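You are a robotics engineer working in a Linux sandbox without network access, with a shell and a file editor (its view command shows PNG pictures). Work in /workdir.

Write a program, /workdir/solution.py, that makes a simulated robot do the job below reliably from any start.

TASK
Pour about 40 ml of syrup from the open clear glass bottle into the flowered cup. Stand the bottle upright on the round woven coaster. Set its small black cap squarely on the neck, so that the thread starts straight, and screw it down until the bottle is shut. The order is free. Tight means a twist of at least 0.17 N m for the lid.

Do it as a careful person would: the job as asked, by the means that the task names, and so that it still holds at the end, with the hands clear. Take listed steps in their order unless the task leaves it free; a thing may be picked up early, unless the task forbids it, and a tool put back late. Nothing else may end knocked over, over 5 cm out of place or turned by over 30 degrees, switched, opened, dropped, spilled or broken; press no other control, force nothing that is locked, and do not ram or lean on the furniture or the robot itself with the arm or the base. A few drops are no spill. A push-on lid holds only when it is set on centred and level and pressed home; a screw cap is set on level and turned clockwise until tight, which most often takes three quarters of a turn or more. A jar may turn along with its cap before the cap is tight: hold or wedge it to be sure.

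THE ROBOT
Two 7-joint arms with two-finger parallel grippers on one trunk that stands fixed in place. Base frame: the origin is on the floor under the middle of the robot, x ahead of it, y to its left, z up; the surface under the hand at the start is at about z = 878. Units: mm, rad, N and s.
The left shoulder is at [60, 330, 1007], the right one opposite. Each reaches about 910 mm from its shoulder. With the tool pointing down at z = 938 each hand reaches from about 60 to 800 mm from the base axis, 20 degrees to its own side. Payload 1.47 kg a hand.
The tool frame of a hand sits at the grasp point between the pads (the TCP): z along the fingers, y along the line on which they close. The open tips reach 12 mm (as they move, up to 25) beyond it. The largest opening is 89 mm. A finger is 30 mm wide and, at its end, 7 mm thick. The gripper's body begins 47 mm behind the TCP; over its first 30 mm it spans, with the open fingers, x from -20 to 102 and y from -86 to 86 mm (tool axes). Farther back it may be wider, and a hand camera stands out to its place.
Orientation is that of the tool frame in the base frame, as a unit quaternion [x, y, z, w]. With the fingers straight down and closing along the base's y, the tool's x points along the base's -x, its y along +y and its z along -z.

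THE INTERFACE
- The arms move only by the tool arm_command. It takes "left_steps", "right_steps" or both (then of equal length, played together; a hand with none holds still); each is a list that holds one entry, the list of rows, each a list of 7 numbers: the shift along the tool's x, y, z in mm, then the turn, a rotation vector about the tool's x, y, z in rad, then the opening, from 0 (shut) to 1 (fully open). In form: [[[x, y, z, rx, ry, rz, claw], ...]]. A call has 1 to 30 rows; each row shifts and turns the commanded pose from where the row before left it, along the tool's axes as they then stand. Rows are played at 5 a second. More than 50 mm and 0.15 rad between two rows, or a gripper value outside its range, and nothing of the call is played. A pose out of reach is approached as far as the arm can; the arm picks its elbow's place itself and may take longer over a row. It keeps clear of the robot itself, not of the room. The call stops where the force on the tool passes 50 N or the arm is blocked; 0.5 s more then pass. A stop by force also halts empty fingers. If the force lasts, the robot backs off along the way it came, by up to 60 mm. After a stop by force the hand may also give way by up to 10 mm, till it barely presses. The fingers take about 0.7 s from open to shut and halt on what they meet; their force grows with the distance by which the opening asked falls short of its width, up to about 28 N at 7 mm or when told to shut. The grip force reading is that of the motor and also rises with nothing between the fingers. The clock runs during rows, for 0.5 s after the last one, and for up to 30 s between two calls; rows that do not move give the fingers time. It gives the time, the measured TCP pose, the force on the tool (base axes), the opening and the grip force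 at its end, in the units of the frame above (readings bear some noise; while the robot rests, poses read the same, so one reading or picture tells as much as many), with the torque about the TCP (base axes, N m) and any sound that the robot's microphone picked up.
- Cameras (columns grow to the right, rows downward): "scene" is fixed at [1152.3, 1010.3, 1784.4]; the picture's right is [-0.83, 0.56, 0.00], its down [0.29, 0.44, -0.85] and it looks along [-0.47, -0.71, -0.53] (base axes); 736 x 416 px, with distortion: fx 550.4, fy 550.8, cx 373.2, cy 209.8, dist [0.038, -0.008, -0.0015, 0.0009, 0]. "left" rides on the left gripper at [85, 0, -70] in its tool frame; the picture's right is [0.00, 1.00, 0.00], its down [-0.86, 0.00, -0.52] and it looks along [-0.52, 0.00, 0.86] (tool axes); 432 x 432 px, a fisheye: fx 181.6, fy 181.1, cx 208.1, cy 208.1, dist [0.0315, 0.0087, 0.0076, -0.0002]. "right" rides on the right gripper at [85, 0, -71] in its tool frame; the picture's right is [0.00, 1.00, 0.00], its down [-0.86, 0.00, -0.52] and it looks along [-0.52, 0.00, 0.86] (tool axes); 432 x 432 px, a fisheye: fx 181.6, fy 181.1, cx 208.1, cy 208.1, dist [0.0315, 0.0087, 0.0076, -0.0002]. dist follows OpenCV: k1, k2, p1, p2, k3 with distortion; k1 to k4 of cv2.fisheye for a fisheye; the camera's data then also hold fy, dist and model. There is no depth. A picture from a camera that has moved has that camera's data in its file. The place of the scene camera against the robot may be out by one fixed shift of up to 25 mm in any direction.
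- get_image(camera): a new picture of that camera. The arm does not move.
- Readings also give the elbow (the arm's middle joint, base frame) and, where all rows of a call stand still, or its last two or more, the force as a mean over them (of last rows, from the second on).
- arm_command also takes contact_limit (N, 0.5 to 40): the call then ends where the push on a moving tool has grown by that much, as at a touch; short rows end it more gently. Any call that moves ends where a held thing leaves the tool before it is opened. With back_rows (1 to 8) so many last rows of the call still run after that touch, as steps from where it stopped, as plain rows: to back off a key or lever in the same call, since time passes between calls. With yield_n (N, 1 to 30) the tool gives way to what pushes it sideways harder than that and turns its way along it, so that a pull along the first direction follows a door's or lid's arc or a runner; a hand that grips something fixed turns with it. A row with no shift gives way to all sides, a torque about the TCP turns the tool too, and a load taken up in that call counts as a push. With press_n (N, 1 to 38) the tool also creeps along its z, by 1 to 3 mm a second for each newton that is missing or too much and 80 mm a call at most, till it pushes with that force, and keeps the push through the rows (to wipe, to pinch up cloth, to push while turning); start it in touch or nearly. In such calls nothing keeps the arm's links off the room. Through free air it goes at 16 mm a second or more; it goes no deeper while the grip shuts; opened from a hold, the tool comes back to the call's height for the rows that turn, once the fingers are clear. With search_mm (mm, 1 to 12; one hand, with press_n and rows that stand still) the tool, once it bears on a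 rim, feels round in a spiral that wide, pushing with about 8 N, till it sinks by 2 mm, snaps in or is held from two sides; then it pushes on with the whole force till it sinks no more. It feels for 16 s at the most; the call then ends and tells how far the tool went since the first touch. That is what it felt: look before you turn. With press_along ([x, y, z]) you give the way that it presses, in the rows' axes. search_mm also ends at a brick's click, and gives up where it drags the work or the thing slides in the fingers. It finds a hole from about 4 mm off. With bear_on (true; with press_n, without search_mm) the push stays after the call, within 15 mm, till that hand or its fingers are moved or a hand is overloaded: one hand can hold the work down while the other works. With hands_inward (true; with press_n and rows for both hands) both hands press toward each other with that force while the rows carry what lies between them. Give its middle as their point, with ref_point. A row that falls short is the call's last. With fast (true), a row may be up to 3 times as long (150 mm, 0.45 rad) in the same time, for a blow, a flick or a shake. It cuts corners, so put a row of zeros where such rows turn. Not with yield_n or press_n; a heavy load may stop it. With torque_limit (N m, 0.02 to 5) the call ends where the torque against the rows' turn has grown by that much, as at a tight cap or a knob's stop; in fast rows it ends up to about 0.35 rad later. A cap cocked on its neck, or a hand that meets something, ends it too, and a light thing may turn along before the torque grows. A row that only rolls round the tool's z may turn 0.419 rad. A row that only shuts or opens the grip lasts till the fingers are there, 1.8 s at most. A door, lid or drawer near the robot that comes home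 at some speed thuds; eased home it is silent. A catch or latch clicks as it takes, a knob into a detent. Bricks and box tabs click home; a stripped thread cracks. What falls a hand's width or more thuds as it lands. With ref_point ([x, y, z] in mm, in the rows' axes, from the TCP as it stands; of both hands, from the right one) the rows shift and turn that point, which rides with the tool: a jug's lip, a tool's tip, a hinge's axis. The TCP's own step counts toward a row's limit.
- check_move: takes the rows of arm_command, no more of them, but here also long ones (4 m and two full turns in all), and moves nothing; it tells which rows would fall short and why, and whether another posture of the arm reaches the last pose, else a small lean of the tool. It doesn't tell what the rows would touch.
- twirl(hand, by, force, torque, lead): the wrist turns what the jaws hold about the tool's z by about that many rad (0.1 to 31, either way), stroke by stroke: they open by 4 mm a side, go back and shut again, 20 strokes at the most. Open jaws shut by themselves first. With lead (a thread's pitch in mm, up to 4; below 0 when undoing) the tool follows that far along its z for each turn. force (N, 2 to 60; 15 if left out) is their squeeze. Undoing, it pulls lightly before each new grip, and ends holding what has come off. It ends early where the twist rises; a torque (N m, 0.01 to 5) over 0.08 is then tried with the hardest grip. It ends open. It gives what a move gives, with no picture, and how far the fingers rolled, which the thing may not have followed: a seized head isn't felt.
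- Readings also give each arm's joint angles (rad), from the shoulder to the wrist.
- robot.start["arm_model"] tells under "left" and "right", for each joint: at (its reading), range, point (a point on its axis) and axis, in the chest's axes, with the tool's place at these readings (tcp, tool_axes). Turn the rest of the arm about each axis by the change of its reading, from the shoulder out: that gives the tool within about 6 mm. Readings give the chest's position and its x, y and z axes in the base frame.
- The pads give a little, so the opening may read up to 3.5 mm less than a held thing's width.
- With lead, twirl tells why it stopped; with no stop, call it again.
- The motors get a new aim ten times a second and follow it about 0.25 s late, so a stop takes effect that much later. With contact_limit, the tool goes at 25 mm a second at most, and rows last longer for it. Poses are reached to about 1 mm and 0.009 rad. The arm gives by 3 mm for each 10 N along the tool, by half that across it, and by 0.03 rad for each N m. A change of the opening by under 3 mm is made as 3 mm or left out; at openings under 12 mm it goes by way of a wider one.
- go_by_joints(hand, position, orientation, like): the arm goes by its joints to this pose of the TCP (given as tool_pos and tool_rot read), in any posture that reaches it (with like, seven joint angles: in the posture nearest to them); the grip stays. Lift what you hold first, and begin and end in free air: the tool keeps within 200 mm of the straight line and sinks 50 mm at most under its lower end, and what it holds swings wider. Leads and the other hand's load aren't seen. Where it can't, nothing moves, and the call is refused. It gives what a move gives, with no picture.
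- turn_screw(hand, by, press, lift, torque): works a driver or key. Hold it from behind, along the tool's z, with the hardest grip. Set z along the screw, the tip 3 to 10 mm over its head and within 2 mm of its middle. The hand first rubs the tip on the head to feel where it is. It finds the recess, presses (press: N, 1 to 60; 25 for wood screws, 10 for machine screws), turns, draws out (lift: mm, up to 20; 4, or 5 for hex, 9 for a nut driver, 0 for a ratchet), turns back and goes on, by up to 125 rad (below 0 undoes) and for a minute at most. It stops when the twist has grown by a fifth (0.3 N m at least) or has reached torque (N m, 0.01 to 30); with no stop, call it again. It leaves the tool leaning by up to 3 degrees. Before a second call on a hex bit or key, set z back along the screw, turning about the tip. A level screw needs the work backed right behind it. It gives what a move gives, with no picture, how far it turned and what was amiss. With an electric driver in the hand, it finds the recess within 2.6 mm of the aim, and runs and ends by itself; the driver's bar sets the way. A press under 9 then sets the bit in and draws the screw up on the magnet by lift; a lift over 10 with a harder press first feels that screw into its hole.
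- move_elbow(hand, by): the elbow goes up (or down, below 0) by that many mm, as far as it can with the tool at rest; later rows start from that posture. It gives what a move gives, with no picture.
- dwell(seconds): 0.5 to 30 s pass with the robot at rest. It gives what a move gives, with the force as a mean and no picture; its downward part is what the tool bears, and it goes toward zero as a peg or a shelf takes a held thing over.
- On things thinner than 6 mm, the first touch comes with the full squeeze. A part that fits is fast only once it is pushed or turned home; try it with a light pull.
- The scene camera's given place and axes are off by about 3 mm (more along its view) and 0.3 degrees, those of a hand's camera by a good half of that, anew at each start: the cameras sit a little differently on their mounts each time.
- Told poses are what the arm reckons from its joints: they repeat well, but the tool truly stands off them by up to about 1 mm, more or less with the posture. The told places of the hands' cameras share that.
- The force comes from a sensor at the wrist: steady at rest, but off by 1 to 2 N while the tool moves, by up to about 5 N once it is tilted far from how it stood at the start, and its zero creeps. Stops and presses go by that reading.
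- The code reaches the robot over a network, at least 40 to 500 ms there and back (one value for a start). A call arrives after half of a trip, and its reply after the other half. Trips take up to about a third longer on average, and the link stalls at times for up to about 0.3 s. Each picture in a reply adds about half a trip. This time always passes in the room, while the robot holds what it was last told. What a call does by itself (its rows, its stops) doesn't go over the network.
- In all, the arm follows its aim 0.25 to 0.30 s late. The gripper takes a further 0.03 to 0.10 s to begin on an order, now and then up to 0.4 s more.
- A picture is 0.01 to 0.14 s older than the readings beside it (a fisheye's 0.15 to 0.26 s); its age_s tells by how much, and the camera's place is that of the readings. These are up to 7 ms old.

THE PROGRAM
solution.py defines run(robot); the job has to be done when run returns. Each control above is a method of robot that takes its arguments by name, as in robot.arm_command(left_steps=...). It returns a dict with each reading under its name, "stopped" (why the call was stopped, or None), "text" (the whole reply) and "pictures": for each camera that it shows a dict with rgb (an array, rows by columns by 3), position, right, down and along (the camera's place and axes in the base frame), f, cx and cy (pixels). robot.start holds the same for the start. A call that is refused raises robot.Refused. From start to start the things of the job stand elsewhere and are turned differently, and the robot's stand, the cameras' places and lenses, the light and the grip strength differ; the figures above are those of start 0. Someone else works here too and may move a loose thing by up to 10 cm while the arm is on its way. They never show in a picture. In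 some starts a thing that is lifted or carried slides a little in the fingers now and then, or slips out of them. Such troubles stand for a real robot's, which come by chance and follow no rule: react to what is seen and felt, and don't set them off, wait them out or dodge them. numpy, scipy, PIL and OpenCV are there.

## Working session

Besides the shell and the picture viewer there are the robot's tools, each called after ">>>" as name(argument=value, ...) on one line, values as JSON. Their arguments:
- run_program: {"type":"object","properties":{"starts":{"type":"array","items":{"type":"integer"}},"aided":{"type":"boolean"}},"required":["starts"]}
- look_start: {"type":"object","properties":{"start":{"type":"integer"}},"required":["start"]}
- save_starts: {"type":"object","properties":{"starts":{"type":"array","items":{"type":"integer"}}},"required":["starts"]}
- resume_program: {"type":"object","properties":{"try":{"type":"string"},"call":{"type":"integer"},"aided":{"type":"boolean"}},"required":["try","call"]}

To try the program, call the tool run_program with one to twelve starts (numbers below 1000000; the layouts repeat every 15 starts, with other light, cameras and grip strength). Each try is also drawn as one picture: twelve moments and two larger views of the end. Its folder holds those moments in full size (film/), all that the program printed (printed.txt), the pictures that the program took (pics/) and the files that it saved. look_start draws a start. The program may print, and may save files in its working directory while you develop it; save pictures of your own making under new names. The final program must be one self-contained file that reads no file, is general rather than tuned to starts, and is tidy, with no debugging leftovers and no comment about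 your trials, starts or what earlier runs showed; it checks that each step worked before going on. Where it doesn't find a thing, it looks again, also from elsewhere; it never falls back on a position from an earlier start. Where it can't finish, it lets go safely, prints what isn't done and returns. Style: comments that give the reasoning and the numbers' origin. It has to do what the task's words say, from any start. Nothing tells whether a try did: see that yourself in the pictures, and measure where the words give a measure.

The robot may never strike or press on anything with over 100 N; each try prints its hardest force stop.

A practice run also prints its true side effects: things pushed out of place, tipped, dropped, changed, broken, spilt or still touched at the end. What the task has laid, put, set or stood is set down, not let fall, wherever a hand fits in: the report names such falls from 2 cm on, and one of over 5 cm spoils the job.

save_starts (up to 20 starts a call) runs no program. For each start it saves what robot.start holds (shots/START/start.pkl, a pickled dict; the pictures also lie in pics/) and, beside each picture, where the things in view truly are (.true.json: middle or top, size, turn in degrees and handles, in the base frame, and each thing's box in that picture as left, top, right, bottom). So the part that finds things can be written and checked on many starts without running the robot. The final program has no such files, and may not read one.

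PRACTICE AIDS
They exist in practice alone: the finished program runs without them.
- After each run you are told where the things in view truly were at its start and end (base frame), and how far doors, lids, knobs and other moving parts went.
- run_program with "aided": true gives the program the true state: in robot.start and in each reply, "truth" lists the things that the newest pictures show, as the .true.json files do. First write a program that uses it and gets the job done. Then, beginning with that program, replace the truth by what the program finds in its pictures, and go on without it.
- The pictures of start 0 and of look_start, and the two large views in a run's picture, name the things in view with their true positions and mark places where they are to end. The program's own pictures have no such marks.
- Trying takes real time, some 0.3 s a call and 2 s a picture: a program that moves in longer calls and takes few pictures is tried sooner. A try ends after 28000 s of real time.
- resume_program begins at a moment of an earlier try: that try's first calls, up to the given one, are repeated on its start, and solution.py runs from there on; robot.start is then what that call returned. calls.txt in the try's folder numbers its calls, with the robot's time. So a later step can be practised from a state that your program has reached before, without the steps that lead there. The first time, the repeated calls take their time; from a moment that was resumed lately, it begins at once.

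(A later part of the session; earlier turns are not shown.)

```bash
cd /workdir && wc -l src/*.py dev/*.py && cat src/00_head.py src/10_arm.py
```

```text
   148 src/00_head.py
   158 src/10_arm.py
   212 src/20_body.py
    76 src/30_view.py
    43 src/40_find.py
   102 src/42_looks.py
    41 src/45_level.py
    81 src/50_ways.py
   482 src/60_job.py
     6 dev/aid1.py
   165 dev/base.py
    27 dev/d1.py
    12 dev/data.py
    31 dev/e1.py
    25 dev/e2.py
    39 dev/e3.py
    42 dev/e4.py
    21 dev/e5.py
    22 dev/e6.py
     6 dev/ed.py
    84 dev/fake.py
    23 dev/flow.py
    30 dev/geo.py
    73 dev/lib.py
    30 dev/logger.py
    18 dev/resume.py
    19 dev/sheet.py
    17 dev/slides.py
    12 dev/t1.py
    22 dev/t2.py
    19 dev/t3.py
    28 dev/t4.py
    14 dev/t5.py
    14 dev/t6.py
     9 dev/t7.py
     9 dev/t8.py
    10 dev/tr.py
    16 dev/v1.py
    19 dev/x1.py
    17 dev/x2.py
  2222 total
"""Pour 40 ml of syrup into the cup, screw the cap on, stand the bottle on the coaster.

The left hand holds the bottle from the side with its camera underneath, where it
reads the syrup level through the glass. The right hand watches the cup and works
the cap from above. Every route is first rehearsed on a model of the arm, and every
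thing is looked at again from close by just before it is used.

Units are mm, rad, N and s, in the robot's base frame, unless a name says otherwise.
"""
from collections import namedtuple
from itertools import product

import cv2
import numpy as np
from scipy import ndimage
from scipy.optimize import minimize
from scipy.spatial.distance import cdist
from scipy.spatial.transform import Rotation

rad = np.radians
UP = np.array([0.0, 0.0, 1.0])
HANDS = ("left", "right")
OTHER = {"left": "right", "right": "left"}
SIDE = {"left": 1.0, "right": -1.0}  # sign of y on a hand's own side

# ---- The things (sizes of the parts, heights from the foot) ----
TABLE = 880.0  # nominal top; whatever is set down or picked low is guided by touch
BOTTLE_A, BOTTLE_B, BOTTLE_H = 37.5, 26.0, 183.0  # half axes of the oval body, height
SYRUP_A, SYRUP_B, SYRUP_FLOOR = 36.3, 24.8, 3.0  # the same inside the glass, and its floor
ML_PER_MM = np.pi * SYRUP_A * SYRUP_B / 1000
NECK_R = 13.0
RING_R, RING_H = 16.0, 160.0  # the black collar, the only part of the neck that shows well
CUP_R, CUP_H, HANDLE_REACH = 35.0, 68.0, 76.0
CAP_R, CAP_H = 18.0, 22.0
COASTER_R, COASTER_H = 46.0, 6.0
TRAY_R, TRAY_SETBACK = 150.0, 800.0  # the condiment tray, mid-table and this far from the near edge
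OVERLAP = 16.0  # of cap and neck when the cap rests on the thread
PITCH = 3.0  # of that thread

# ---- The job ----
AMOUNT = 40.0  # ml
TIGHT = 0.24  # N m: the 0.17 asked for, and a margin for the wrist sensor's error
DRY_TILT = 75.0  # degrees: nothing runs out yet
# On its broad side the bottle holds back what lies behind its shoulder. With so many
# ml in it, the syrup starts to run at these tilts; a little past them, at 15 ml/s.
BRINK = (30, 55, 70, 85, 100, 130, 200), (102.7, 98.8, 96.9, 95.4, 94.2, 92.3, 88.0)
PAST_BRINK, ML_PER_ROW = 4.0, 3.0
HOVER = 30.0  # of the cap over the bottle's mouth on its way there

# ---- The hand ----
FULL_OPENING = 89.0
LENS = np.array([85.0, 0.0, -70.0])  # the hand camera in the tool frame
LENS_TILT = rad(31)  # between its view and the fingers
TIP = 23.0  # how far the tips reach beyond the TCP when about 36 mm apart

# ---- How the bottle is held ----
# At 75 mm the pads are on the straight part of the body (it tapers from 100 mm on)
# and near its centre of mass. Pitched by 30 degrees and 6 mm short of the axis, the
# camera clears the table by 20 mm and the gripper's body the shoulder by 8 mm.
GRIP_H, GRIP_SHORT, GRIP_PITCH = 75.0, 6.0, rad(30)
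BACK_OFF = 100.0  # along the fingers: their tips are then 40 mm clear of the bottle
CARRY_H = 25.0  # low, so that a slip does little harm, yet with room to sag in the grip
MAX_SAG = 12.0  # the lip then still has 20 mm to the cup's wall
POUR_OFFSET = 150.0  # from the cup to the upright bottle: the fingers' linkage clears the handle
TIP_GAP = 3.5  # between the finger tips and the table when they shut on the cap
SAFE_Z = 1220.0  # joint moves sink 50 mm and the camera hangs 105 mm: still over the bottle


class Setback(Exception):
    """A step did not work out; the caller looks again and retries."""


class GiveUp(Exception):
    """The job cannot be finished."""


# ======================================================================= geometry

def heading(azimuth):
    return np.array([np.cos(azimuth), np.sin(azimuth), 0.0])


def azimuth_of(v):
    return float(np.arctan2(v[1], v[0]))


def wrap(angle, period=2 * np.pi):
    return (angle + period / 2) % period - period / 2


def at(place, z):
    """The point at height z over a place."""
    return np.array([place[0], place[1], z], float)


def apart(a, b):
    """Distance in plan."""
    return float(np.hypot(a[0] - b[0], a[1] - b[1]))


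def turn(vector):
    return Rotation.from_rotvec(vector).as_matrix()


def turn_between(R0, R1):
    """Rotation vector from R0 to R1, in the axes of R0."""
    return Rotation.from_matrix(R0.T @ R1).as_rotvec()


def tool_axes(azimuth, pitch):
    """Fingers along `azimuth`, `pitch` below level, closing level, camera underneath."""
    z = heading(azimuth) * np.cos(pitch) - UP * np.sin(pitch)
    y = heading(azimuth + np.pi / 2)
    return np.column_stack([np.cross(y, z), y, z])


def view_pose(target, azimuth, elevation, distance):
    """Tool pose that shows `target` from `elevation`, clear of the fingers.

    They cover the picture from 10 degrees off its middle, so the target is put 8
    degrees to the other side."""
    lens = target - distance * tool_axes(azimuth, elevation)[:, 2]
    R = tool_axes(azimuth, elevation + LENS_TILT - rad(8))
    return lens - R @ LENS, R


def side_grip(foot, azimuth):
    """Tool pose that holds an upright bottle whose foot is at `foot`."""
    return foot + GRIP_H * UP - GRIP_SHORT * heading(azimuth), tool_axes(azimuth, GRIP_PITCH)


# The held bottle in the tool frame: its foot, and its axes (x ahead, z up its axis).
HELD_AXES = tool_axes(0.0, GRIP_PITCH).T
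HELD_FOOT = HELD_AXES @ np.array([GRIP_SHORT, 0.0, -GRIP_H])


def in_steps(start, poses, step, angle):
    """The poses, with enough in between that none is more than a step from the last."""
    (p0, R0), out = start, []
    for p1, R1, *rest in poses:
        w = turn_between(R0, R1)
        n = max(1, int(np.ceil(max(np.linalg.norm(p1 - p0) / step, np.linalg.norm(w) / angle))))
        shares = np.arange(1, n + 1) / n
        for share, R in zip(shares, R0 @ turn(shares[:, None] * w)):
            out.append((p0 + (p1 - p0) * share, R, *rest))
        p0, R0 = p1, R1
    return out


# ===================================================================== arm model

# Balls (x, y, z, radius) in the tool frame that cover the hand, after the gripper's data.
FINGER_BALLS = [(0, s * 47, 2, 16) for s in (-1, 1)]
HAND_BALLS = np.array(
    FINGER_BALLS
    + [(0, s * 52, -30, 17) for s in (-1, 1)] + [(0, s * 72, -55, 14) for s in (-1, 1)]  # linkage
    + [(3, s * 28, -82, 34) for s in (-1, 1)] + [(3, 0, -125, 52), (-35, 0, -100, 27)]  # body
    + [(92, 0, -82, 21), (60, 0, -105, 14)]  # camera and stalk
    + [(0, 0, -175, 50), (0, 0, -240, 55)], float)  # wrist
LINK_RADII = np.array([65.0, 60.0, 65.0, 70.0, 75.0, 65.0])  # wrist joint to upper arm
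BALL_RADII = np.concatenate([HAND_BALLS[:, 3], LINK_RADII])
BOTTLE_BALLS = np.array([(*(HELD_FOOT + HELD_AXES[:, 2] * h), r)
                         for h, r in ((18, 42), (60, 38), (100, 38), (135, 27), (168, 18))])

# Starting guesses that lead to each kind of posture: three places of the elbow,
# and the wrist bent either way to either side.
POSTURE_SEEDS = np.array([
    (j1, 0.2, j3, 1.7, s * j5, j6, s * j7)
    for j1, j3 in ((0.9, -0.6), (0.3, 0.0), (-0.3, 0.6)) for s in (-1, 1)
    for j5, j6, j7 in ((0.7, -0.6, 2.5), (1.9, -0.8, 1.2), (1.2, 0.6, 1.8), (2.4, 0.4, 0.6),
                       (0.1, 1.4, 2.2), (0.1, 1.4, 0.7))])


class Arm:
    """Kinematics of one arm, for many postures at once (arrays of n by 7 angles)."""

    def __init__(self, model, chest, chest_axes):
        self.zero = np.array(model["at"])
        self.low, self.high = np.array(model["range"]).T
        self.points = np.array(model["point"]) @ chest_axes + chest
        axes = np.array(model["axis"]) @ chest_axes
        self.axes = axes / np.linalg.norm(axes, axis=1, keepdims=True)
        self.tcp = np.array(model["tcp"]) @ chest_axes + chest
        self.tool = Rotation.from_matrix((np.array(model["tool_axes"]) @ chest_axes).T).as_matrix()
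        self.cross = np.array([np.cross(np.eye(3), a) for a in self.axes])
        self.shoulder = self.points[1]

    def forward(self, Q):
        """TCP, tool axes, and a point and the direction of each joint's axis."""
        change = (Q - self.zero)[..., None, None]
        turns = np.eye(3) + np.sin(change) * self.cross + (1 - np.cos(change)) * (self.cross @ self.cross)
        R, shift = np.tile(np.eye(3), (len(Q), 1, 1)), np.zeros((len(Q), 3))
        points, axes = np.zeros((2, len(Q), 7, 3))
        for j in range(7):
            points[:, j], axes[:, j] = R @ self.points[j] + shift, R @ self.axes[j]
            R = R @ turns[:, j]
            shift = points[:, j] - R @ self.points[j]
        return R @ self.tcp + shift, R @ self.tool, points, axes

    def solve(self, p, R, Q, rounds, margin):
        """Move Q by least joint motion to the poses, as the robot does. Gives Q, reached."""
        low, high, scale = self.low + margin, self.high - margin, 300.0  # mm that weigh as 1 rad
        for done in range(rounds + 1):
            tcp, tool, points, axes = self.forward(Q)
            twist = Rotation.from_matrix(R @ tool.transpose(0, 2, 1)).as_rotvec()
            error = np.hstack([(p - tcp) / scale, twist])
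            reached = np.linalg.norm(error, axis=1) < 4e-3
            if done == rounds or reached.all():
                return Q, reached
            J = np.concatenate([np.cross(axes, tcp[:, None] - points) / scale, axes], axis=2)
            for _ in range(2):  # the second pass leaves out joints that push against their end
                normal = J.transpose(0, 2, 1) @ J + 1e-3 * np.eye(6)
                step = (J @ np.linalg.solve(normal, error[..., None]))[..., 0]
                J = J * ~((Q <= low) & (step < 0) | (Q >= high) & (step > 0))[..., None]
            step /= np.maximum(1.0, 2 * np.abs(step).max(axis=1, keepdims=True))
            Q = np.clip(Q + step, low, high)

    def postures(self, p, R):
        """Distinct elbow-up postures that reach a pose."""
        Q, good = self.solve(p, R, POSTURE_SEEDS, 40, 0.15)
        good &= (self.forward(Q)[2][:, 3, 2] > self.shoulder[2] + 100) & (np.abs(Q[:, [0, 2]]).max(axis=1) < 2)
        distinct = []
        for q in Q[good]:
            if all(np.abs(q - known).max() > 0.7 for known in distinct):
                distinct.append(q)
        return distinct

    def balls(self, Q):
        """Centres of the balls that cover hand and arm; also the TCP and tool axes."""
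        tcp, tool, points, _ = self.forward(Q)
        elbow, wrist = points[:, 3], points[:, 5]
        links = [wrist + (elbow - wrist) * s for s in (0, 0.3, 0.55, 0.8, 1)] + [(elbow + self.shoulder) / 2]
        hand = tcp[:, None] + HAND_BALLS[:, :3] @ tool.transpose(0, 2, 1)
        return np.concatenate([hand, np.stack(links, axis=1)], axis=1), tcp, tool


# ====================================================================== planning

# A route is a list of (position, axes, mode) with a cost and whatever describes it.
# The mode tells how the bottle counts on the way to that pose.
FREE, CLOSE, LOADED = range(3)  # an obstacle; about to be gripped; riding in the hand
Route = namedtuple("Route", "poses cost about")
Plan = namedtuple("Plan", "cost hand route posture")  # posture None: start as the arm stands
Post = namedtuple("Post", "place radius top")  # an upright cylinder to keep off
MAST = Post(np.array([60.0, 0.0]), 45, 3000)  # between the robot's shoulders
OUTLINES = {  # radius and height of the posts that stand for a thing
    "bottle": ((BOTTLE_A, 120), (25, BOTTLE_H + 10)),
    "cup": ((CUP_R + 6, CUP_H + 2), (HANDLE_REACH, CUP_H - 6)),  # the handle may point anywhere
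    "cap": ((CAP_R + 4, CAP_H),),
    "tray": ((TRAY_R, 310),)}  # with its tall condiments


def gap_to_posts(centres, radii, posts):
    """Smallest gap between each set of balls and the posts."""
    gap = np.full(len(centres), np.inf)
    for post in posts:
        aside = np.linalg.norm(centres[..., :2] - post.place[:2], axis=-1) - post.radius
        above = centres[..., 2] - post.top
        gap = np.minimum(gap, (np.hypot(np.maximum(aside, 0), np.maximum(above, 0)) - radii).min(axis=1))
    return gap


class Room:
    """What one arm has to keep clear of."""

    def __init__(self, things, bottle, robot_posts, other_arm):
        self.things, self.bottle, self.robot_posts, self.other_arm = things, bottle, robot_posts, other_arm

    def gap(self, arm, Q, modes):
        centres, tcp, tool = arm.balls(Q)
        # Tips and linkage go near the table only on purpose, so they are left out of that.
        over_table = (centres[..., 2] - BALL_RADII - TABLE)[:, 4:].min(axis=1)
        between = cdist(centres.reshape(-1, 3), self.other_arm[:, :3]) - self.other_arm[:, 3]
        gap = np.min([over_table + 10, gap_to_posts(centres, BALL_RADII, self.things),
                      gap_to_posts(centres[:, :-3], BALL_RADII[:-3], self.robot_posts),
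                      (between.min(axis=1).reshape(len(Q), -1) - BALL_RADII).min(axis=1)], axis=0)
        gap = np.where(modes == FREE, np.minimum(gap, gap_to_posts(centres, BALL_RADII, self.bottle)), gap)
        load = tcp[:, None] + BOTTLE_BALLS[:, :3] @ tool.transpose(0, 2, 1)
        return np.where(modes == LOADED, np.minimum(gap, gap_to_posts(load, BOTTLE_BALLS[:, 3], self.things)), gap)


def rehearse(arm, room, tracks, Q):
    """Follow each track of poses from its posture; gives a cost, infinite where it fails.

    The robot's own solver differs a little from this one, so routes that come near a
    joint's end, full stretch or an obstacle, or that whip a joint round, cost more."""
    n = len(tracks)
    Q, lengths = np.array(Q), np.array([len(track) for track in tracks])
    margin, gap, bend, whip = np.full(n, 0.5), np.full(n, 25.0), np.full(n, 30.0), np.zeros(n)
    alive = np.ones(n, bool)
    for t in range(lengths.max()):
        live = np.flatnonzero(alive & (lengths > t))
        if not len(live):
            break
        p, R, modes = (np.array(part) for part in zip(*(tracks[i][t] for i in live)))
        q, reached = arm.solve(p, R, Q[live], 6, 0.02)
        whip[live] = np.maximum(whip[live], np.abs(q - Q[live]).max(axis=1))
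        Q[live] = q
        margin[live] = np.minimum(margin[live], np.minimum(q - arm.low, arm.high - q).min(axis=1))
        gap[live] = np.minimum(gap[live], room.gap(arm, q, modes))
        stretch = np.linalg.norm(arm.forward(q)[2][:, 5] - arm.shoulder, axis=1)
        bend[live] = np.minimum(bend[live], 648.0 - stretch)  # upper arm and forearm in line
        alive[live] = reached & (gap[live] > 2) & (bend[live] > 3) & (whip[live] < 1.0)
    cost = 3 * (1 - margin / 0.5) ** 2 + 3 * (1 - gap / 25) ** 2 + 2 * (1 - bend / 30) ** 2 + 2 * whip
    return np.where(alive, cost, np.inf)
```

```bash
cd /workdir && cat src/20_body.py src/30_view.py src/40_find.py src/42_looks.py
```

```text
# ======================================================================== motion

class Body:
    """The robot with its latest readings, and moves that are planned and checked."""

    def __init__(self, robot):
        self.robot, self.now = robot, robot.start
        chest, axes = np.array(self.now["chest position"]), np.array(self.now["chest axes"])
        self.arms = {h: Arm(robot.start["arm_model"][h], chest, axes) for h in HANDS}
        self.claw = {h: 1.0 for h in HANDS}
        self.places = {}  # name -> where the thing was last seen standing
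        self.carrier = None  # the hand that has lifted the bottle

    # ---- readings

    def call(self, control, **arguments):
        reply = getattr(self.robot, control)(**arguments)
        if "left_tool_pos" in reply:
            self.now = reply
        return reply

    def pose(self, hand):
        return np.array(self.now[hand + "_tool_pos"]), Rotation.from_quat(self.now[hand + "_tool_rot"]).as_matrix()

    def azimuth(self, hand):
        """Where the fingers point in plan (for a hand that closes level)."""
        return azimuth_of(self.pose(hand)[1][:, 1]) - np.pi / 2

    def joints(self, hand):
        return np.array(self.now[hand + "_joint angles"])

    def width(self, hand):
        return self.now[hand + "_grip_width"]

    def picture(self, hand):
        """A new picture. It is up to 0.26 s old and the arm lags, so let the arm settle."""
        self.call("dwell", seconds=0.5)
        picture = self.call("get_image", camera=hand)["pictures"][hand]
        return View(picture, self.pose(hand), self.width(hand), self.balls(OTHER[hand]))

    # ---- planning

    def balls(self, hand, ahead=()):
        """Balls (x, y, z, radius) that cover an arm and its load, now and along the poses ahead."""
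        arm, Q = self.arms[hand], [self.joints(hand)[None]]
        for p, R, *_ in in_steps(self.pose(hand), ahead, 50.0, 0.3):
            Q.append(arm.solve(p, R, Q[-1], 8, 0.02)[0])
        centres, tcp, tool = arm.balls(np.vstack(Q))
        balls = np.dstack([centres, np.tile(BALL_RADII, (len(Q), 1))])
        if self.carrier == hand or ahead:
            load = tcp[:, None] + BOTTLE_BALLS[:, :3] @ tool.transpose(0, 2, 1)
            balls = np.hstack([balls, np.dstack([load, np.tile(BOTTLE_BALLS[:, 3], (len(Q), 1))])])
        return balls.reshape(-1, 4)

    def posts(self, *names):
        return [Post(self.places[name], radius, self.places[name][2] + height)
                for name in names if name in self.places for radius, height in OUTLINES[name]]

    def plans(self, hand, routes, any_posture, ignore=(), others_way=()):
        """The workable ways to follow one of the routes, cheapest first.

        With `any_posture` a route begins with a joint move to its first pose, which
        must be high up; otherwise it begins where the tool is. The things named in
        `ignore` are no obstacles; the other hand needs room for the poses `others_way`."""
        arm, q_now = self.arms[hand], self.joints(hand)
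        options, tracks, known = [], [], {}
        for route in routes:
            if any_posture:
                first = route.poses[0]
                key = tuple(np.round(np.append(first[0], first[1]), 3))
                if key not in known:
                    known[key] = arm.postures(*first[:2])
                postures = known[key]
            else:
                first, postures = self.pose(hand), [None]
            if postures:
                options += [(route, q) for q in postures]
                tracks += [in_steps(first[:2], route.poses, 35.0, 0.16)] * len(postures)
        if not options:
            return []
        robot_posts = [Post(a.shoulder, 65, a.shoulder[2] + 60) for a in self.arms.values()] + [MAST]
        room = Room(self.posts(*({"cup", "cap", "tray"} - set(ignore))), self.posts(*({"bottle"} - set(ignore))),
                    robot_posts, self.balls(OTHER[hand], others_way))
        starts = np.array([q_now if q is None else q for _, q in options])
        costs = rehearse(arm, room, tracks, starts) + 0.1 * np.abs(starts - q_now).max(axis=1)
        plans = [Plan(cost + route.cost, hand, route, q) for cost, (route, q) in zip(costs, options) if cost < np.inf]
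        return sorted(plans, key=lambda plan: plan.cost)

    def shortlist(self, hand, routes, count, ignore=()):
        """What the cheapest routes that work in some posture are about, each once."""
        chosen = {}
        for plan in self.plans(hand, routes, True, ignore):
            chosen.setdefault(id(plan.route.about), plan.route.about)
        return list(chosen.values())[:count]

    def in_reach(self, hand, poses):
        """Ask the robot whether it can follow the poses from where it is."""
        rows = self.rows(hand, poses, 1000.0, 1.6)[:30]
        return "fall short" not in self.call("check_move", **{hand + "_steps": [rows]})["text"]

    def begin(self, plans):
        """Take up the cheapest plan that the robot also finds in reach; gives its route."""
        for plan in sorted(plans, key=lambda plan: plan.cost)[:8]:
            if plan.posture is not None and not self.swing(plan.hand, *plan.route.poses[0][:2], plan.posture):
                continue
            if self.in_reach(plan.hand, plan.route.poses):
                return plan.route
            if plan.posture is not None:  # the arm has moved, so plans from where it stood are void
                return self.begin([p for p in plans if p.posture is not None and p.cost > plan.cost])
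        raise Setback("no clear way for the arm")

    # ---- moves

    def rows(self, hand, poses, step, angle):
        p0, R0 = self.pose(hand)
        rows = []
        for p, R, *_ in in_steps((p0, R0), poses, step, angle):
            rows.append([*map(float, R0.T @ (p - p0)), *map(float, turn_between(R0, R)), self.claw[hand]])
            p0, R0 = p, R
        return rows

    def still(self, hand, n):
        return [[0.0] * 6 + [self.claw[hand]]] * n

    def play(self, hand, rows, **options):
        """Play rows, 30 a call. Gives why they were stopped, or None."""
        for first in range(0, len(rows), 30):
            stopped = self.call("arm_command", **{hand + "_steps": [rows[first:first + 30]]}, **options)["stopped"]
            if stopped:
                return stopped
        return None

    def move(self, hand, poses, step=40.0, angle=0.13, within=3.0):
        """Follow the poses, at `step` and `angle` a row, and check the arrival.

        Rows start from the arm's aim, which after a touch lies a few mm off where it
        stands; a miss of more than `within` is therefore made up for once."""
        for way, allowed in ((poses, within), (poses[-1:], 6.0)):
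            stopped = self.play(hand, self.rows(hand, way, step, angle))
            p, R = self.pose(hand)
            miss = max(np.linalg.norm(p - poses[-1][0]), 100 * np.linalg.norm(turn_between(R, poses[-1][1])))
            if stopped or miss > 15:
                break
            if miss < allowed:
                return
        raise Setback(f"the {hand} hand did not arrive ({stopped or 'out of reach'})")

    def shift(self, hand, by, step=20.0):
        p, R = self.pose(hand)
        self.move(hand, [(p + by, R)], step)

    def lower(self, hand, depth, force, step=2.0):
        """Creep down until something pushes back. Tells whether it did."""
        p, R = self.pose(hand)
        return bool(self.play(hand, self.rows(hand, [(p - depth * UP, R)], step, 0.05), contact_limit=force))

    def grip(self, hand, opening):
        """Open or shut the fingers to `opening` mm; gives the width they stop at."""
        self.claw[hand] = float(np.clip(opening / FULL_OPENING, 0, 1))
        self.play(hand, self.still(hand, 1))
        return self.width(hand)

    def rise(self, hand):
        """Lift an empty hand to where joint moves are safe, drawing in if it is stretched."""
        p, R = self.pose(hand)
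        if p[2] > SAFE_Z - 30:
            return
        inward = -heading(azimuth_of(p - self.arms[hand].shoulder))
        routes = [Route([(at(p + inward * d, SAFE_Z), R, FREE)], abs(d) / 100, None) for d in (0, 60, 120, 200, -60)]
        plans = self.plans(hand, routes, False)
        self.play(hand, self.rows(hand, (plans[0].route if plans else routes[1]).poses, 40.0, 0.13))

    def swing(self, hand, p, R, posture):
        """Joint move of an empty hand to a high pose. Tells whether it got there."""
        self.rise(hand)
        try:
            self.call("go_by_joints", hand=hand, position=p.tolist(),
                      orientation=Rotation.from_matrix(R).as_quat().tolist(), like=posture.tolist())
        except self.robot.Refused:
            return False
        return np.linalg.norm(self.pose(hand)[0] - p) < 10

    def go_to_one_of(self, hand, options, others_way=()):
        """Bring an empty hand to the best of the options (position, axes, cost)."""
        direct = [Route([(p, R, FREE)], cost, None) for p, R, cost in options]
        from_above = [Route([(at(p, max(p[2], SAFE_Z)), R, FREE), (p, R, FREE)], cost + 0.7, None)
                      for p, R, cost in options]
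        route = self.begin(self.plans(hand, direct, False, others_way=others_way)
                           + self.plans(hand, from_above, True, others_way=others_way))
        self.move(hand, route.poses[-1:])

    def take_vantage(self, hand, target, distance, azimuth, others_way=()):
        """Point the camera at `target`: steeply and along `azimuth`, as far as the sight is clear."""
        balls = self.balls(OTHER[hand], others_way)
        posts = [post for post in self.posts("bottle", "cup") if apart(post.place, target) > 20]
        options = []
        for elevation, aside, farther in product((62, 50, 38, 27), (0, 25, -25, 50, -50, 80, -80), (1, 1.3, 1.7)):
            p, R = view_pose(target, azimuth + rad(aside), rad(elevation), distance * farther)
            sight = np.linspace(p + R @ LENS, target, 12)
            gap = min((cdist(sight[:-1], balls[:, :3]) - balls[:, 3]).min(), gap_to_posts(sight[None], 0, posts)[0])
            cost = (62 - elevation) / 15 + abs(aside) / 40 + 4 * (farther - 1) + np.clip(25 - gap, 0, 40) / 6
            options.append((p, R, cost))
        self.go_to_one_of(hand, options, others_way)

    def park(self, hand):
        """Put an empty hand out of the other's way, high on its own side."""
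        side, p = SIDE[hand], self.pose(hand)[0]
        if side * p[1] < 380 or p[0] > 420 or p[2] < SAFE_Z - 30:
            spot = np.array([380.0, side * 400, SAFE_Z + 30])
            self.go_to_one_of(hand, [(spot, tool_axes(-side * rad(a), rad(75)), 0.0) for a in (20, 50, 80)])


# ====================================================================== pictures

class View:
    """A picture of a hand's fisheye camera, with what the robot itself hides left out."""

    def __init__(self, picture, tool_pose, opening, balls):
        self.lens = np.array(picture["position"], float)
        self.axes = np.array([picture["right"], picture["down"], picture["along"]], np.float32)
        self.focal = np.array([picture["f"], picture["fy"]])
        self.middle = np.array([picture["cx"], picture["cy"]])
        self.dist = np.array(picture["dist"], np.float32)
        self.tool_pose = tool_pose
        self.raw = picture["rgb"].astype(np.float32)
        self.rgb = np.where(self.hidden(opening, balls)[..., None], np.float32(np.nan), self.raw)

    def image_radius(self, angle):
        """The fisheye's law: distance from the middle, in focal lengths."""
        return angle * (1 + angle ** 2 * np.polyval(self.dist[::-1], angle ** 2))

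    def hidden(self, opening, balls):
        rows, columns = np.indices(self.raw.shape[:2])
        flat = (np.dstack([columns, rows]) - self.middle) / self.focal
        radius = np.linalg.norm(flat, axis=2) + 1e-9
        angles = np.linspace(0, 1.5, 200)
        angle = np.interp(radius, self.image_radius(angles), angles)
        rays = np.dstack([flat * (np.sin(angle) / radius)[..., None], np.cos(angle)]) @ self.axes
        hidden = radius > 1.17  # the edge of the image circle
        # The own hand: follow each ray to the near and the far face of the fingers.
        own = rays @ self.tool_pose[1]
        tip = np.interp(opening, (50, FULL_OPENING), (TIP, 12)) + 2  # they draw back as they open
        for face in (16.0, 8.0, 0.0, -8.0, -16.0):
            reach = (LENS[0] - face) / np.maximum(-own[..., 0], 1e-3)
            aside, ahead = np.abs(own[..., 1] * reach) - opening / 2, LENS[2] + own[..., 2] * reach
            finger = (aside > -3) & (aside < 13 + 0.7 * np.maximum(-ahead, 0)) & (ahead < tip)
            hidden |= finger | (ahead < -33)
        for *centre, r in balls:
            to_ball = centre - self.lens
            hidden |= rays @ to_ball > np.sqrt(max(to_ball @ to_ball - r * r, 0))
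        return hidden

    def sample(self, points, masked=True):
        """Colours at an array of points; NaN where they cannot be seen."""
        local = (points.reshape(-1, points.shape[-2], 3) - self.lens).astype(np.float32) @ self.axes.T
        off = np.hypot(local[..., 0], local[..., 1]) + 1e-6
        scale = self.image_radius(np.minimum(np.arctan2(off, local[..., 2]), 1.5)) / off
        pixels = (self.middle + self.focal * local[..., :2] * scale[..., None]).astype(np.float32)
        colours = cv2.remap(self.rgb if masked else self.raw, pixels, None, cv2.INTER_LINEAR, borderValue=(np.nan,) * 3)
        return colours.reshape(points.shape)

    def tints(self, points):
        return tints(self.sample(points))

    def pixel_size(self, points):
        """The mm that a pixel covers at the points."""
        return np.linalg.norm(points - self.lens, axis=-1, keepdims=True) / self.focal[0]


def tints(rgb):
    """Logarithmic brightness, redness and blueness.

    Exposure and colour cast drop out of their differences. The 12 grey levels keep the
    grain of dark pixels small."""
    r, g, b = np.moveaxis(np.log(rgb + 12), -1, 0)
    return np.array([(r + g + b) / 3, r - g, b - g])


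def grid(x_range, y_range, step, z):
    """Points of a level plane, indexed by x and y."""
    x, y = np.meshgrid(np.arange(*x_range, step), np.arange(*y_range, step), indexing="ij")
    return np.dstack([x, y, np.full(x.shape, float(z))])


def patch(centre, half, step, z):
    return grid((centre[0] - half, centre[0] + half), (centre[1] - half, centre[1] + half), step, z)


# ================================================================ finding things

class Table(namedtuple("Table", "near right left")):
    """The edges of the table top, which is square to the robot."""

    @property
    def tray(self):
        return np.array([self.near + TRAY_SETBACK, (self.right + self.left) / 2, TABLE])

    def margin(self, points):
        """How far the points lie inside the edges and off the tray."""
        x, y = points[..., 0], points[..., 1]
        off_tray = np.hypot(x - self.tray[0], y - self.tray[1]) - TRAY_R
        return np.min([x - self.near, y - self.right, self.left - y, off_tray], axis=0)


def find_table(views):
    """The plain top ends at a rim of dark red wood; the floor and the chairs are red too."""
    points = grid((220, 900), (-640, 640), 4, TABLE)
    x, y = points[:, 0, 0], points[0, :, 1]
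    plain, seen = np.zeros((2, *points.shape[:2]))
    for view in views:
        rgb = view.sample(points)
        middle = rgb[x > 420][:, np.abs(y) < 120].reshape(-1, 3)
        middle = middle[np.isfinite(middle[:, 0])]
        if len(middle) > 500:
            bright, red, _ = tints(rgb) - tints(np.median(middle, axis=0))[:, None, None]
            plain += (bright > -0.5) & (red < 0.13)
            seen += np.isfinite(bright)

    def stretch(share, values, inside):
        runs, _ = ndimage.label(share > 0.5)
        run = runs[np.searchsorted(values, inside)]
        return values[runs == run][[0, -1]] if run else None

    across = stretch(plain[x > 380].sum(axis=0) / (seen[x > 380].sum(axis=0) + 1), y, 0)
    if across is None or across[1] - across[0] < 400:
        return None
    on = (y > across[0]) & (y < across[1])
    along = stretch(plain[:, on].sum(axis=1) / (seen[:, on].sum(axis=1) + 1), x, 480)
    return None if along is None else Table(along[0], *across)


# Each thing is found by trying places and grading how well the picture has the edges
# and colours that the thing would show there. Places are arrays of n by 3, grades run
# from about 0 to 1, and the contrasts that count as full are those of dim pictures.

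def graded(contrast, full):
    """Mean grade of each row of probes. Up to a third of them may be hidden without loss."""
    grades = np.clip(contrast / full, -0.4, 1)
    return np.nansum(grades, axis=-1) / np.maximum(np.isfinite(grades).sum(axis=-1), 0.67 * grades.shape[-1])


def spokes(angles):
    return np.stack([np.cos(angles), np.sin(angles), np.zeros_like(angles)], axis=-1)


ROUND = spokes(rad(np.arange(0, 360, 15)))


def oval(a, b, yaw, height):
    return ROUND * [a, b, 0] @ turn(UP * yaw).T + height * UP


def facing(view, places, spread, count):
    """Level directions from each place, fanned out round the one to the camera."""
    to_lens = view.lens - places
    return spokes(np.arctan2(to_lens[:, 1:2], to_lens[:, :1]) + np.linspace(-spread, spread, count))


def across_outline(view, places, shape, slack, angles=np.arange(0, 360, 20)):
    """Tints inside and outside the outline of a convex shape (its corners, from its place).

    The angles say where on the outline: 0 is its foot, 180 its top."""
    middle = shape.mean(axis=0)
    ray = places + middle - view.lens
    distance = np.linalg.norm(ray, axis=1, keepdims=True)
    ray = ray / distance
    right = np.cross(ray, UP + 1e-6)
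    right /= np.linalg.norm(right, axis=1, keepdims=True)
    outward = np.sin(rad(angles))[:, None] * right[:, None] + np.cos(rad(angles))[:, None] * np.cross(ray, right)[:, None]
    seen_at = (outward @ (shape - middle).T) / (distance + ray @ (shape - middle).T)[:, None]
    corners = places[:, None] + shape[np.argmax(seen_at, axis=2)]
    # Points between the corners cover the straight sides.
    points = np.hstack([corners, (corners[:, 1:] + corners[:, :-1]) / 2])
    step = np.hstack([outward, (outward[:, 1:] + outward[:, :-1]) / 2]) * (slack + 1.3 * view.pixel_size(points))
    return view.tints(points - step), view.tints(points + step)


def cap_shape(axis=UP):
    """The cap on the table, with its axis upright or level."""
    across = np.cross(axis, [0.1, 0.2, 1.0] if axis[2] < 0.5 else [1.0, 0, 0])
    rim = CAP_R * Rotation.from_rotvec(rad(np.arange(0, 360, 10))[:, None] * axis).apply(across / np.linalg.norm(across))
    shape = np.vstack([rim + axis * CAP_H / 2, rim - axis * CAP_H / 2])
    return shape - shape[:, 2].min() * UP


def grade_cap(view, places, slack, axis=UP):
    """Black all round against the table."""
    inside, outside = across_outline(view, places, cap_shape(axis), slack)
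    return graded(outside[0] - inside[0] - np.maximum(inside[1] - outside[1], 0), 0.7)


def grade_coaster(view, places, slack):
    """A red ring of 35 mm radius on straw yellow."""
    straw, ring, table = (view.tints(places[:, None] + COASTER_H * UP + r * ROUND) for r in (24, 35, 52))
    return (graded(ring[1] - straw[1], 0.3) + graded(ring[1] - table[1], 0.35) + graded(table[2] - straw[2], 0.15)) / 3


def cup_wall(view, places, height):
    """Tints along the near side of the cup at a height; it tapers to 28 mm at the foot."""
    radius = 28 + (CUP_R - 28) * height / CUP_H
    return view.tints(places[:, None] + height * UP + radius * facing(view, places, rad(70), 15))


def cup_features(view, places, slack):
    rim = places[:, None] + CUP_H * UP
    gap = slack + 1.3 * view.pixel_size(rim)
    edge, hollow = (view.tints(rim + r * ROUND) for r in (CUP_R - 1.5, CUP_R - 3 - 2 * gap))
    foot, flowers, band, line, top = (cup_wall(view, places, h) for h in (15, 36, 50, 59, 66))
    inside, outside = across_outline(view, places, np.vstack([oval(28, 28, 0, 0), oval(CUP_R, CUP_R, 0, CUP_H)]), slack)
    return np.array([graded(edge[0] - hollow[0], 0.3),
                     3 * graded(np.maximum(flowers[1] - np.maximum(foot[1], band[1]), 0), 0.2),
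                     graded(line[1] - (band[1] + top[1]) / 2, 0.06),
                     graded(inside[0] - outside[0], 0.25), graded(inside[2] - outside[2], 0.06)])


def grade_cup(view, places, slack):
    return np.array([0.4, 0.2, 0.1, 0.2, 0.1]) @ np.minimum(cup_features(view, places, slack), 1)


def grade_collar(view, places, slack, masked=True):
    """A thin black ring, darker than both sides."""
    middle = places[:, None] + RING_H * UP
    gap = 2 + slack + 1.3 * view.pixel_size(middle)
    ring, within, without = (tints(view.sample(middle + (RING_R + more) * ROUND, masked))[0] for more in (0, -gap, gap))
    return graded(np.minimum(within, without) - ring, 0.5)


def grade_body(view, places, slack, yaw, depth=30):
    syrup = np.vstack([oval(SYRUP_A, SYRUP_B, yaw, SYRUP_FLOOR), oval(SYRUP_A, SYRUP_B, yaw, SYRUP_FLOOR + depth)])
    inside, outside = across_outline(view, places, syrup, slack, np.arange(-100, 101, 12.5))
    return graded(outside[0] - inside[0], 0.6)
```

```bash
cd /workdir && cat src/45_level.py src/50_ways.py
```

```text
def syrup_edge(view, values, points, entering):
    """The value at which rows of points first pass from light table into dark syrup, or out of it.

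    Glare farther on can make a larger step, so the first clear one counts. The middle
    of its slope places it to a fraction of a pixel."""
    extreme = np.fmin if entering else np.fmax
    profile = np.nan_to_num(extreme.accumulate(view.sample(points).mean(axis=(1, 2))))
    slope = np.abs(ndimage.gaussian_filter1d(profile, 3, order=1))
    ratio = slope / (profile + 12)
    peaks = (ratio == ndimage.maximum_filter1d(ratio, 17)) & (ratio >= 0.6 * ratio.max())
    slope *= np.abs(values - values[np.argmax(peaks)]) < 3.5
    return np.average(values, weights=np.maximum(slope - slope.max() / 2, 1e-9))


def oval_ends(ahead):
    """Rows of points along the near and the far end of the syrup's oval, from the bottle's axis."""
    across = np.linspace(-10, 10, 21)[:, None]
    line, bulge = across * np.cross(UP, ahead), SYRUP_A * np.sqrt(1 - (across / SYRUP_B) ** 2) * ahead
    return line - bulge, line + bulge


def read_level(view, foot, yaw):
    """The ml in a standing bottle that is seen end on and from a little above.

    The syrup's near bottom edge tells how far away it is, its far top edge how deep."""
    ahead = heading(yaw) * np.sign(heading(yaw) @ (foot - view.lens))
    near, far = oval_ends(ahead)
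    nearer, depths = np.arange(-10, 10, 0.25), np.arange(5, 65, 0.25)
    floor = foot + SYRUP_FLOOR * UP
    floor = floor - syrup_edge(view, nearer, floor + near - nearer[:, None, None] * ahead, False) * ahead
    return ML_PER_MM * syrup_edge(view, depths, floor + far + depths[:, None, None] * UP, False)


def read_sag(view):
    """How far the upright bottle has slid down in the hand whose camera this is."""
    p, R = view.tool_pose
    near, _ = oval_ends(R @ HELD_AXES[:, 0])
    sags = np.arange(CARRY_H + 8, -12, -0.25)
    return syrup_edge(view, sags, p + R @ HELD_FOOT + near + (SYRUP_FLOOR - sags[:, None, None]) * UP, True)


# ========================================================== ways with the bottle

# Where the bottle is to be brought, and the poses that must be possible from there.
Goal = namedtuple("Goal", "foot azimuth then cost side", defaults=(0,))


def held(foot, azimuth, height):
    """The hand with the upright bottle `height` over the table."""
    return (*side_grip(at(foot, TABLE + height), azimuth), LOADED)


def approach(foot, azimuth):
    """From high up to the grip, by way of two poses from which to look at the bottle.

    The first, 200 mm back, clears a bottle that was moved by 10 cm. The second is just
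    short of it and pitched more, so that the camera sees the syrup against the table."""
    p, R = side_grip(foot, azimuth)
    far, near = p - 200 * R[:, 2], p - 60 * R[:, 2] + 10 * UP
    steep = tool_axes(azimuth, rad(45))
    return [(at(far, SAFE_Z), steep, FREE), (far, steep, FREE), (near, steep, CLOSE), (p, R, CLOSE)]


def retreat(foot, azimuth):
    p, R = side_grip(foot, azimuth)
    back = p - BACK_OFF * R[:, 2]
    return [(p, R, LOADED), (back, R, CLOSE), (back + 120 * UP, R, CLOSE)]


def carries(shoulder, foot, azimuth, to_foot, to_azimuth):
    """Ways (poses, cost) for the upright bottle: low and straight, round the cup, or over it.

    They end 15 mm higher, so that a bottle that has slid down still clears the coaster."""
    slant = (wrap(azimuth - azimuth_of(foot - shoulder)) + wrap(to_azimuth - azimuth_of(to_foot - shoulder))) / 2
    across = heading(azimuth_of(to_foot - foot) + np.pi / 2)
    for height, detour, cost in ((CARRY_H, 0, 0.0), (CARRY_H, 130, 0.6), (CARRY_H, -130, 0.6),
                                 (65, 0, 2.0),  # the camera passes over the cup
                                 (110, 0, 4.0)):  # the bottle does too
        middle = (foot + to_foot) / 2 + detour * across
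        yield [held(foot, azimuth, height), held(middle, azimuth_of(middle - shoulder) + slant, height),
               held(to_foot, to_azimuth, height + 15)], cost + apart(foot, to_foot) / 1000


def pour_pose(cup, azimuth, side, tilt):
    """The bottle rolled sideways by `tilt` degrees toward the cup.

    It begins beside the cup and low, where the table catches it if it slides. Then the
    gripper (86 mm wide each way) climbs past the handle, and the lip comes over the
    cup's middle, as the slow stream falls plumb, and down to 27 mm over the rim."""
    toward = heading(azimuth + side * np.pi / 2)
    R = turn(np.cross(UP, toward) * rad(tilt)) @ tool_axes(azimuth, GRIP_PITCH)
    lip = R @ (HELD_FOOT + HELD_AXES @ [0, side * NECK_R, BOTTLE_H])
    aside = np.interp(tilt, (0, 60, 85), (POUR_OFFSET, POUR_OFFSET, lip @ toward))
    height = np.interp(tilt, (0, 40, DRY_TILT, 85, 93), (GRIP_H + CARRY_H, GRIP_H + CARRY_H, 150, 150, 122))
    place = cup - aside * toward - GRIP_SHORT * heading(azimuth)
    return at(place, TABLE + max(height, CUP_H + 27 - lip[2])), R, LOADED


def pour_path(cup, goal, start, end):
    return [pour_pose(cup, goal.azimuth, goal.side, tilt)
            for tilt in np.linspace(start, end, 2 + int(abs(end - start) // 15))]


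def pulse_tilts(left, amount):
    """The tilt in each row of a pulse that pours about `amount` of the `left` ml.

    The tilt follows the falling level, which keeps the stream even, so the number of
    rows sets the amount. The way out is twice as quick as the way in."""
    rows = int(np.clip(round(amount / ML_PER_ROW), 1, 10))
    running = np.interp(left - ML_PER_ROW * np.arange(rows), *BRINK) + PAST_BRINK
    return [*np.arange(running[0], DRY_TILT, -2.5)[:0:-1], *running, *np.arange(running[-1] - 5, DRY_TILT, -5), DRY_TILT]


def cap_grip(azimuth, pitch):
    """Tool axes for gripping the cap, and the middle of its rim as seen from the TCP.

    The cap's axis passes 7 mm behind the ends of the fingers, whose lowest corner
    (they are 30 mm wide) stays TIP_GAP over the table."""
    R = tool_axes(azimuth, pitch)
    return R, (TIP - 7) * R[:, 2] - (TIP_GAP + 7 * np.sin(pitch) + 15 * abs(np.cos(pitch))) * UP
```

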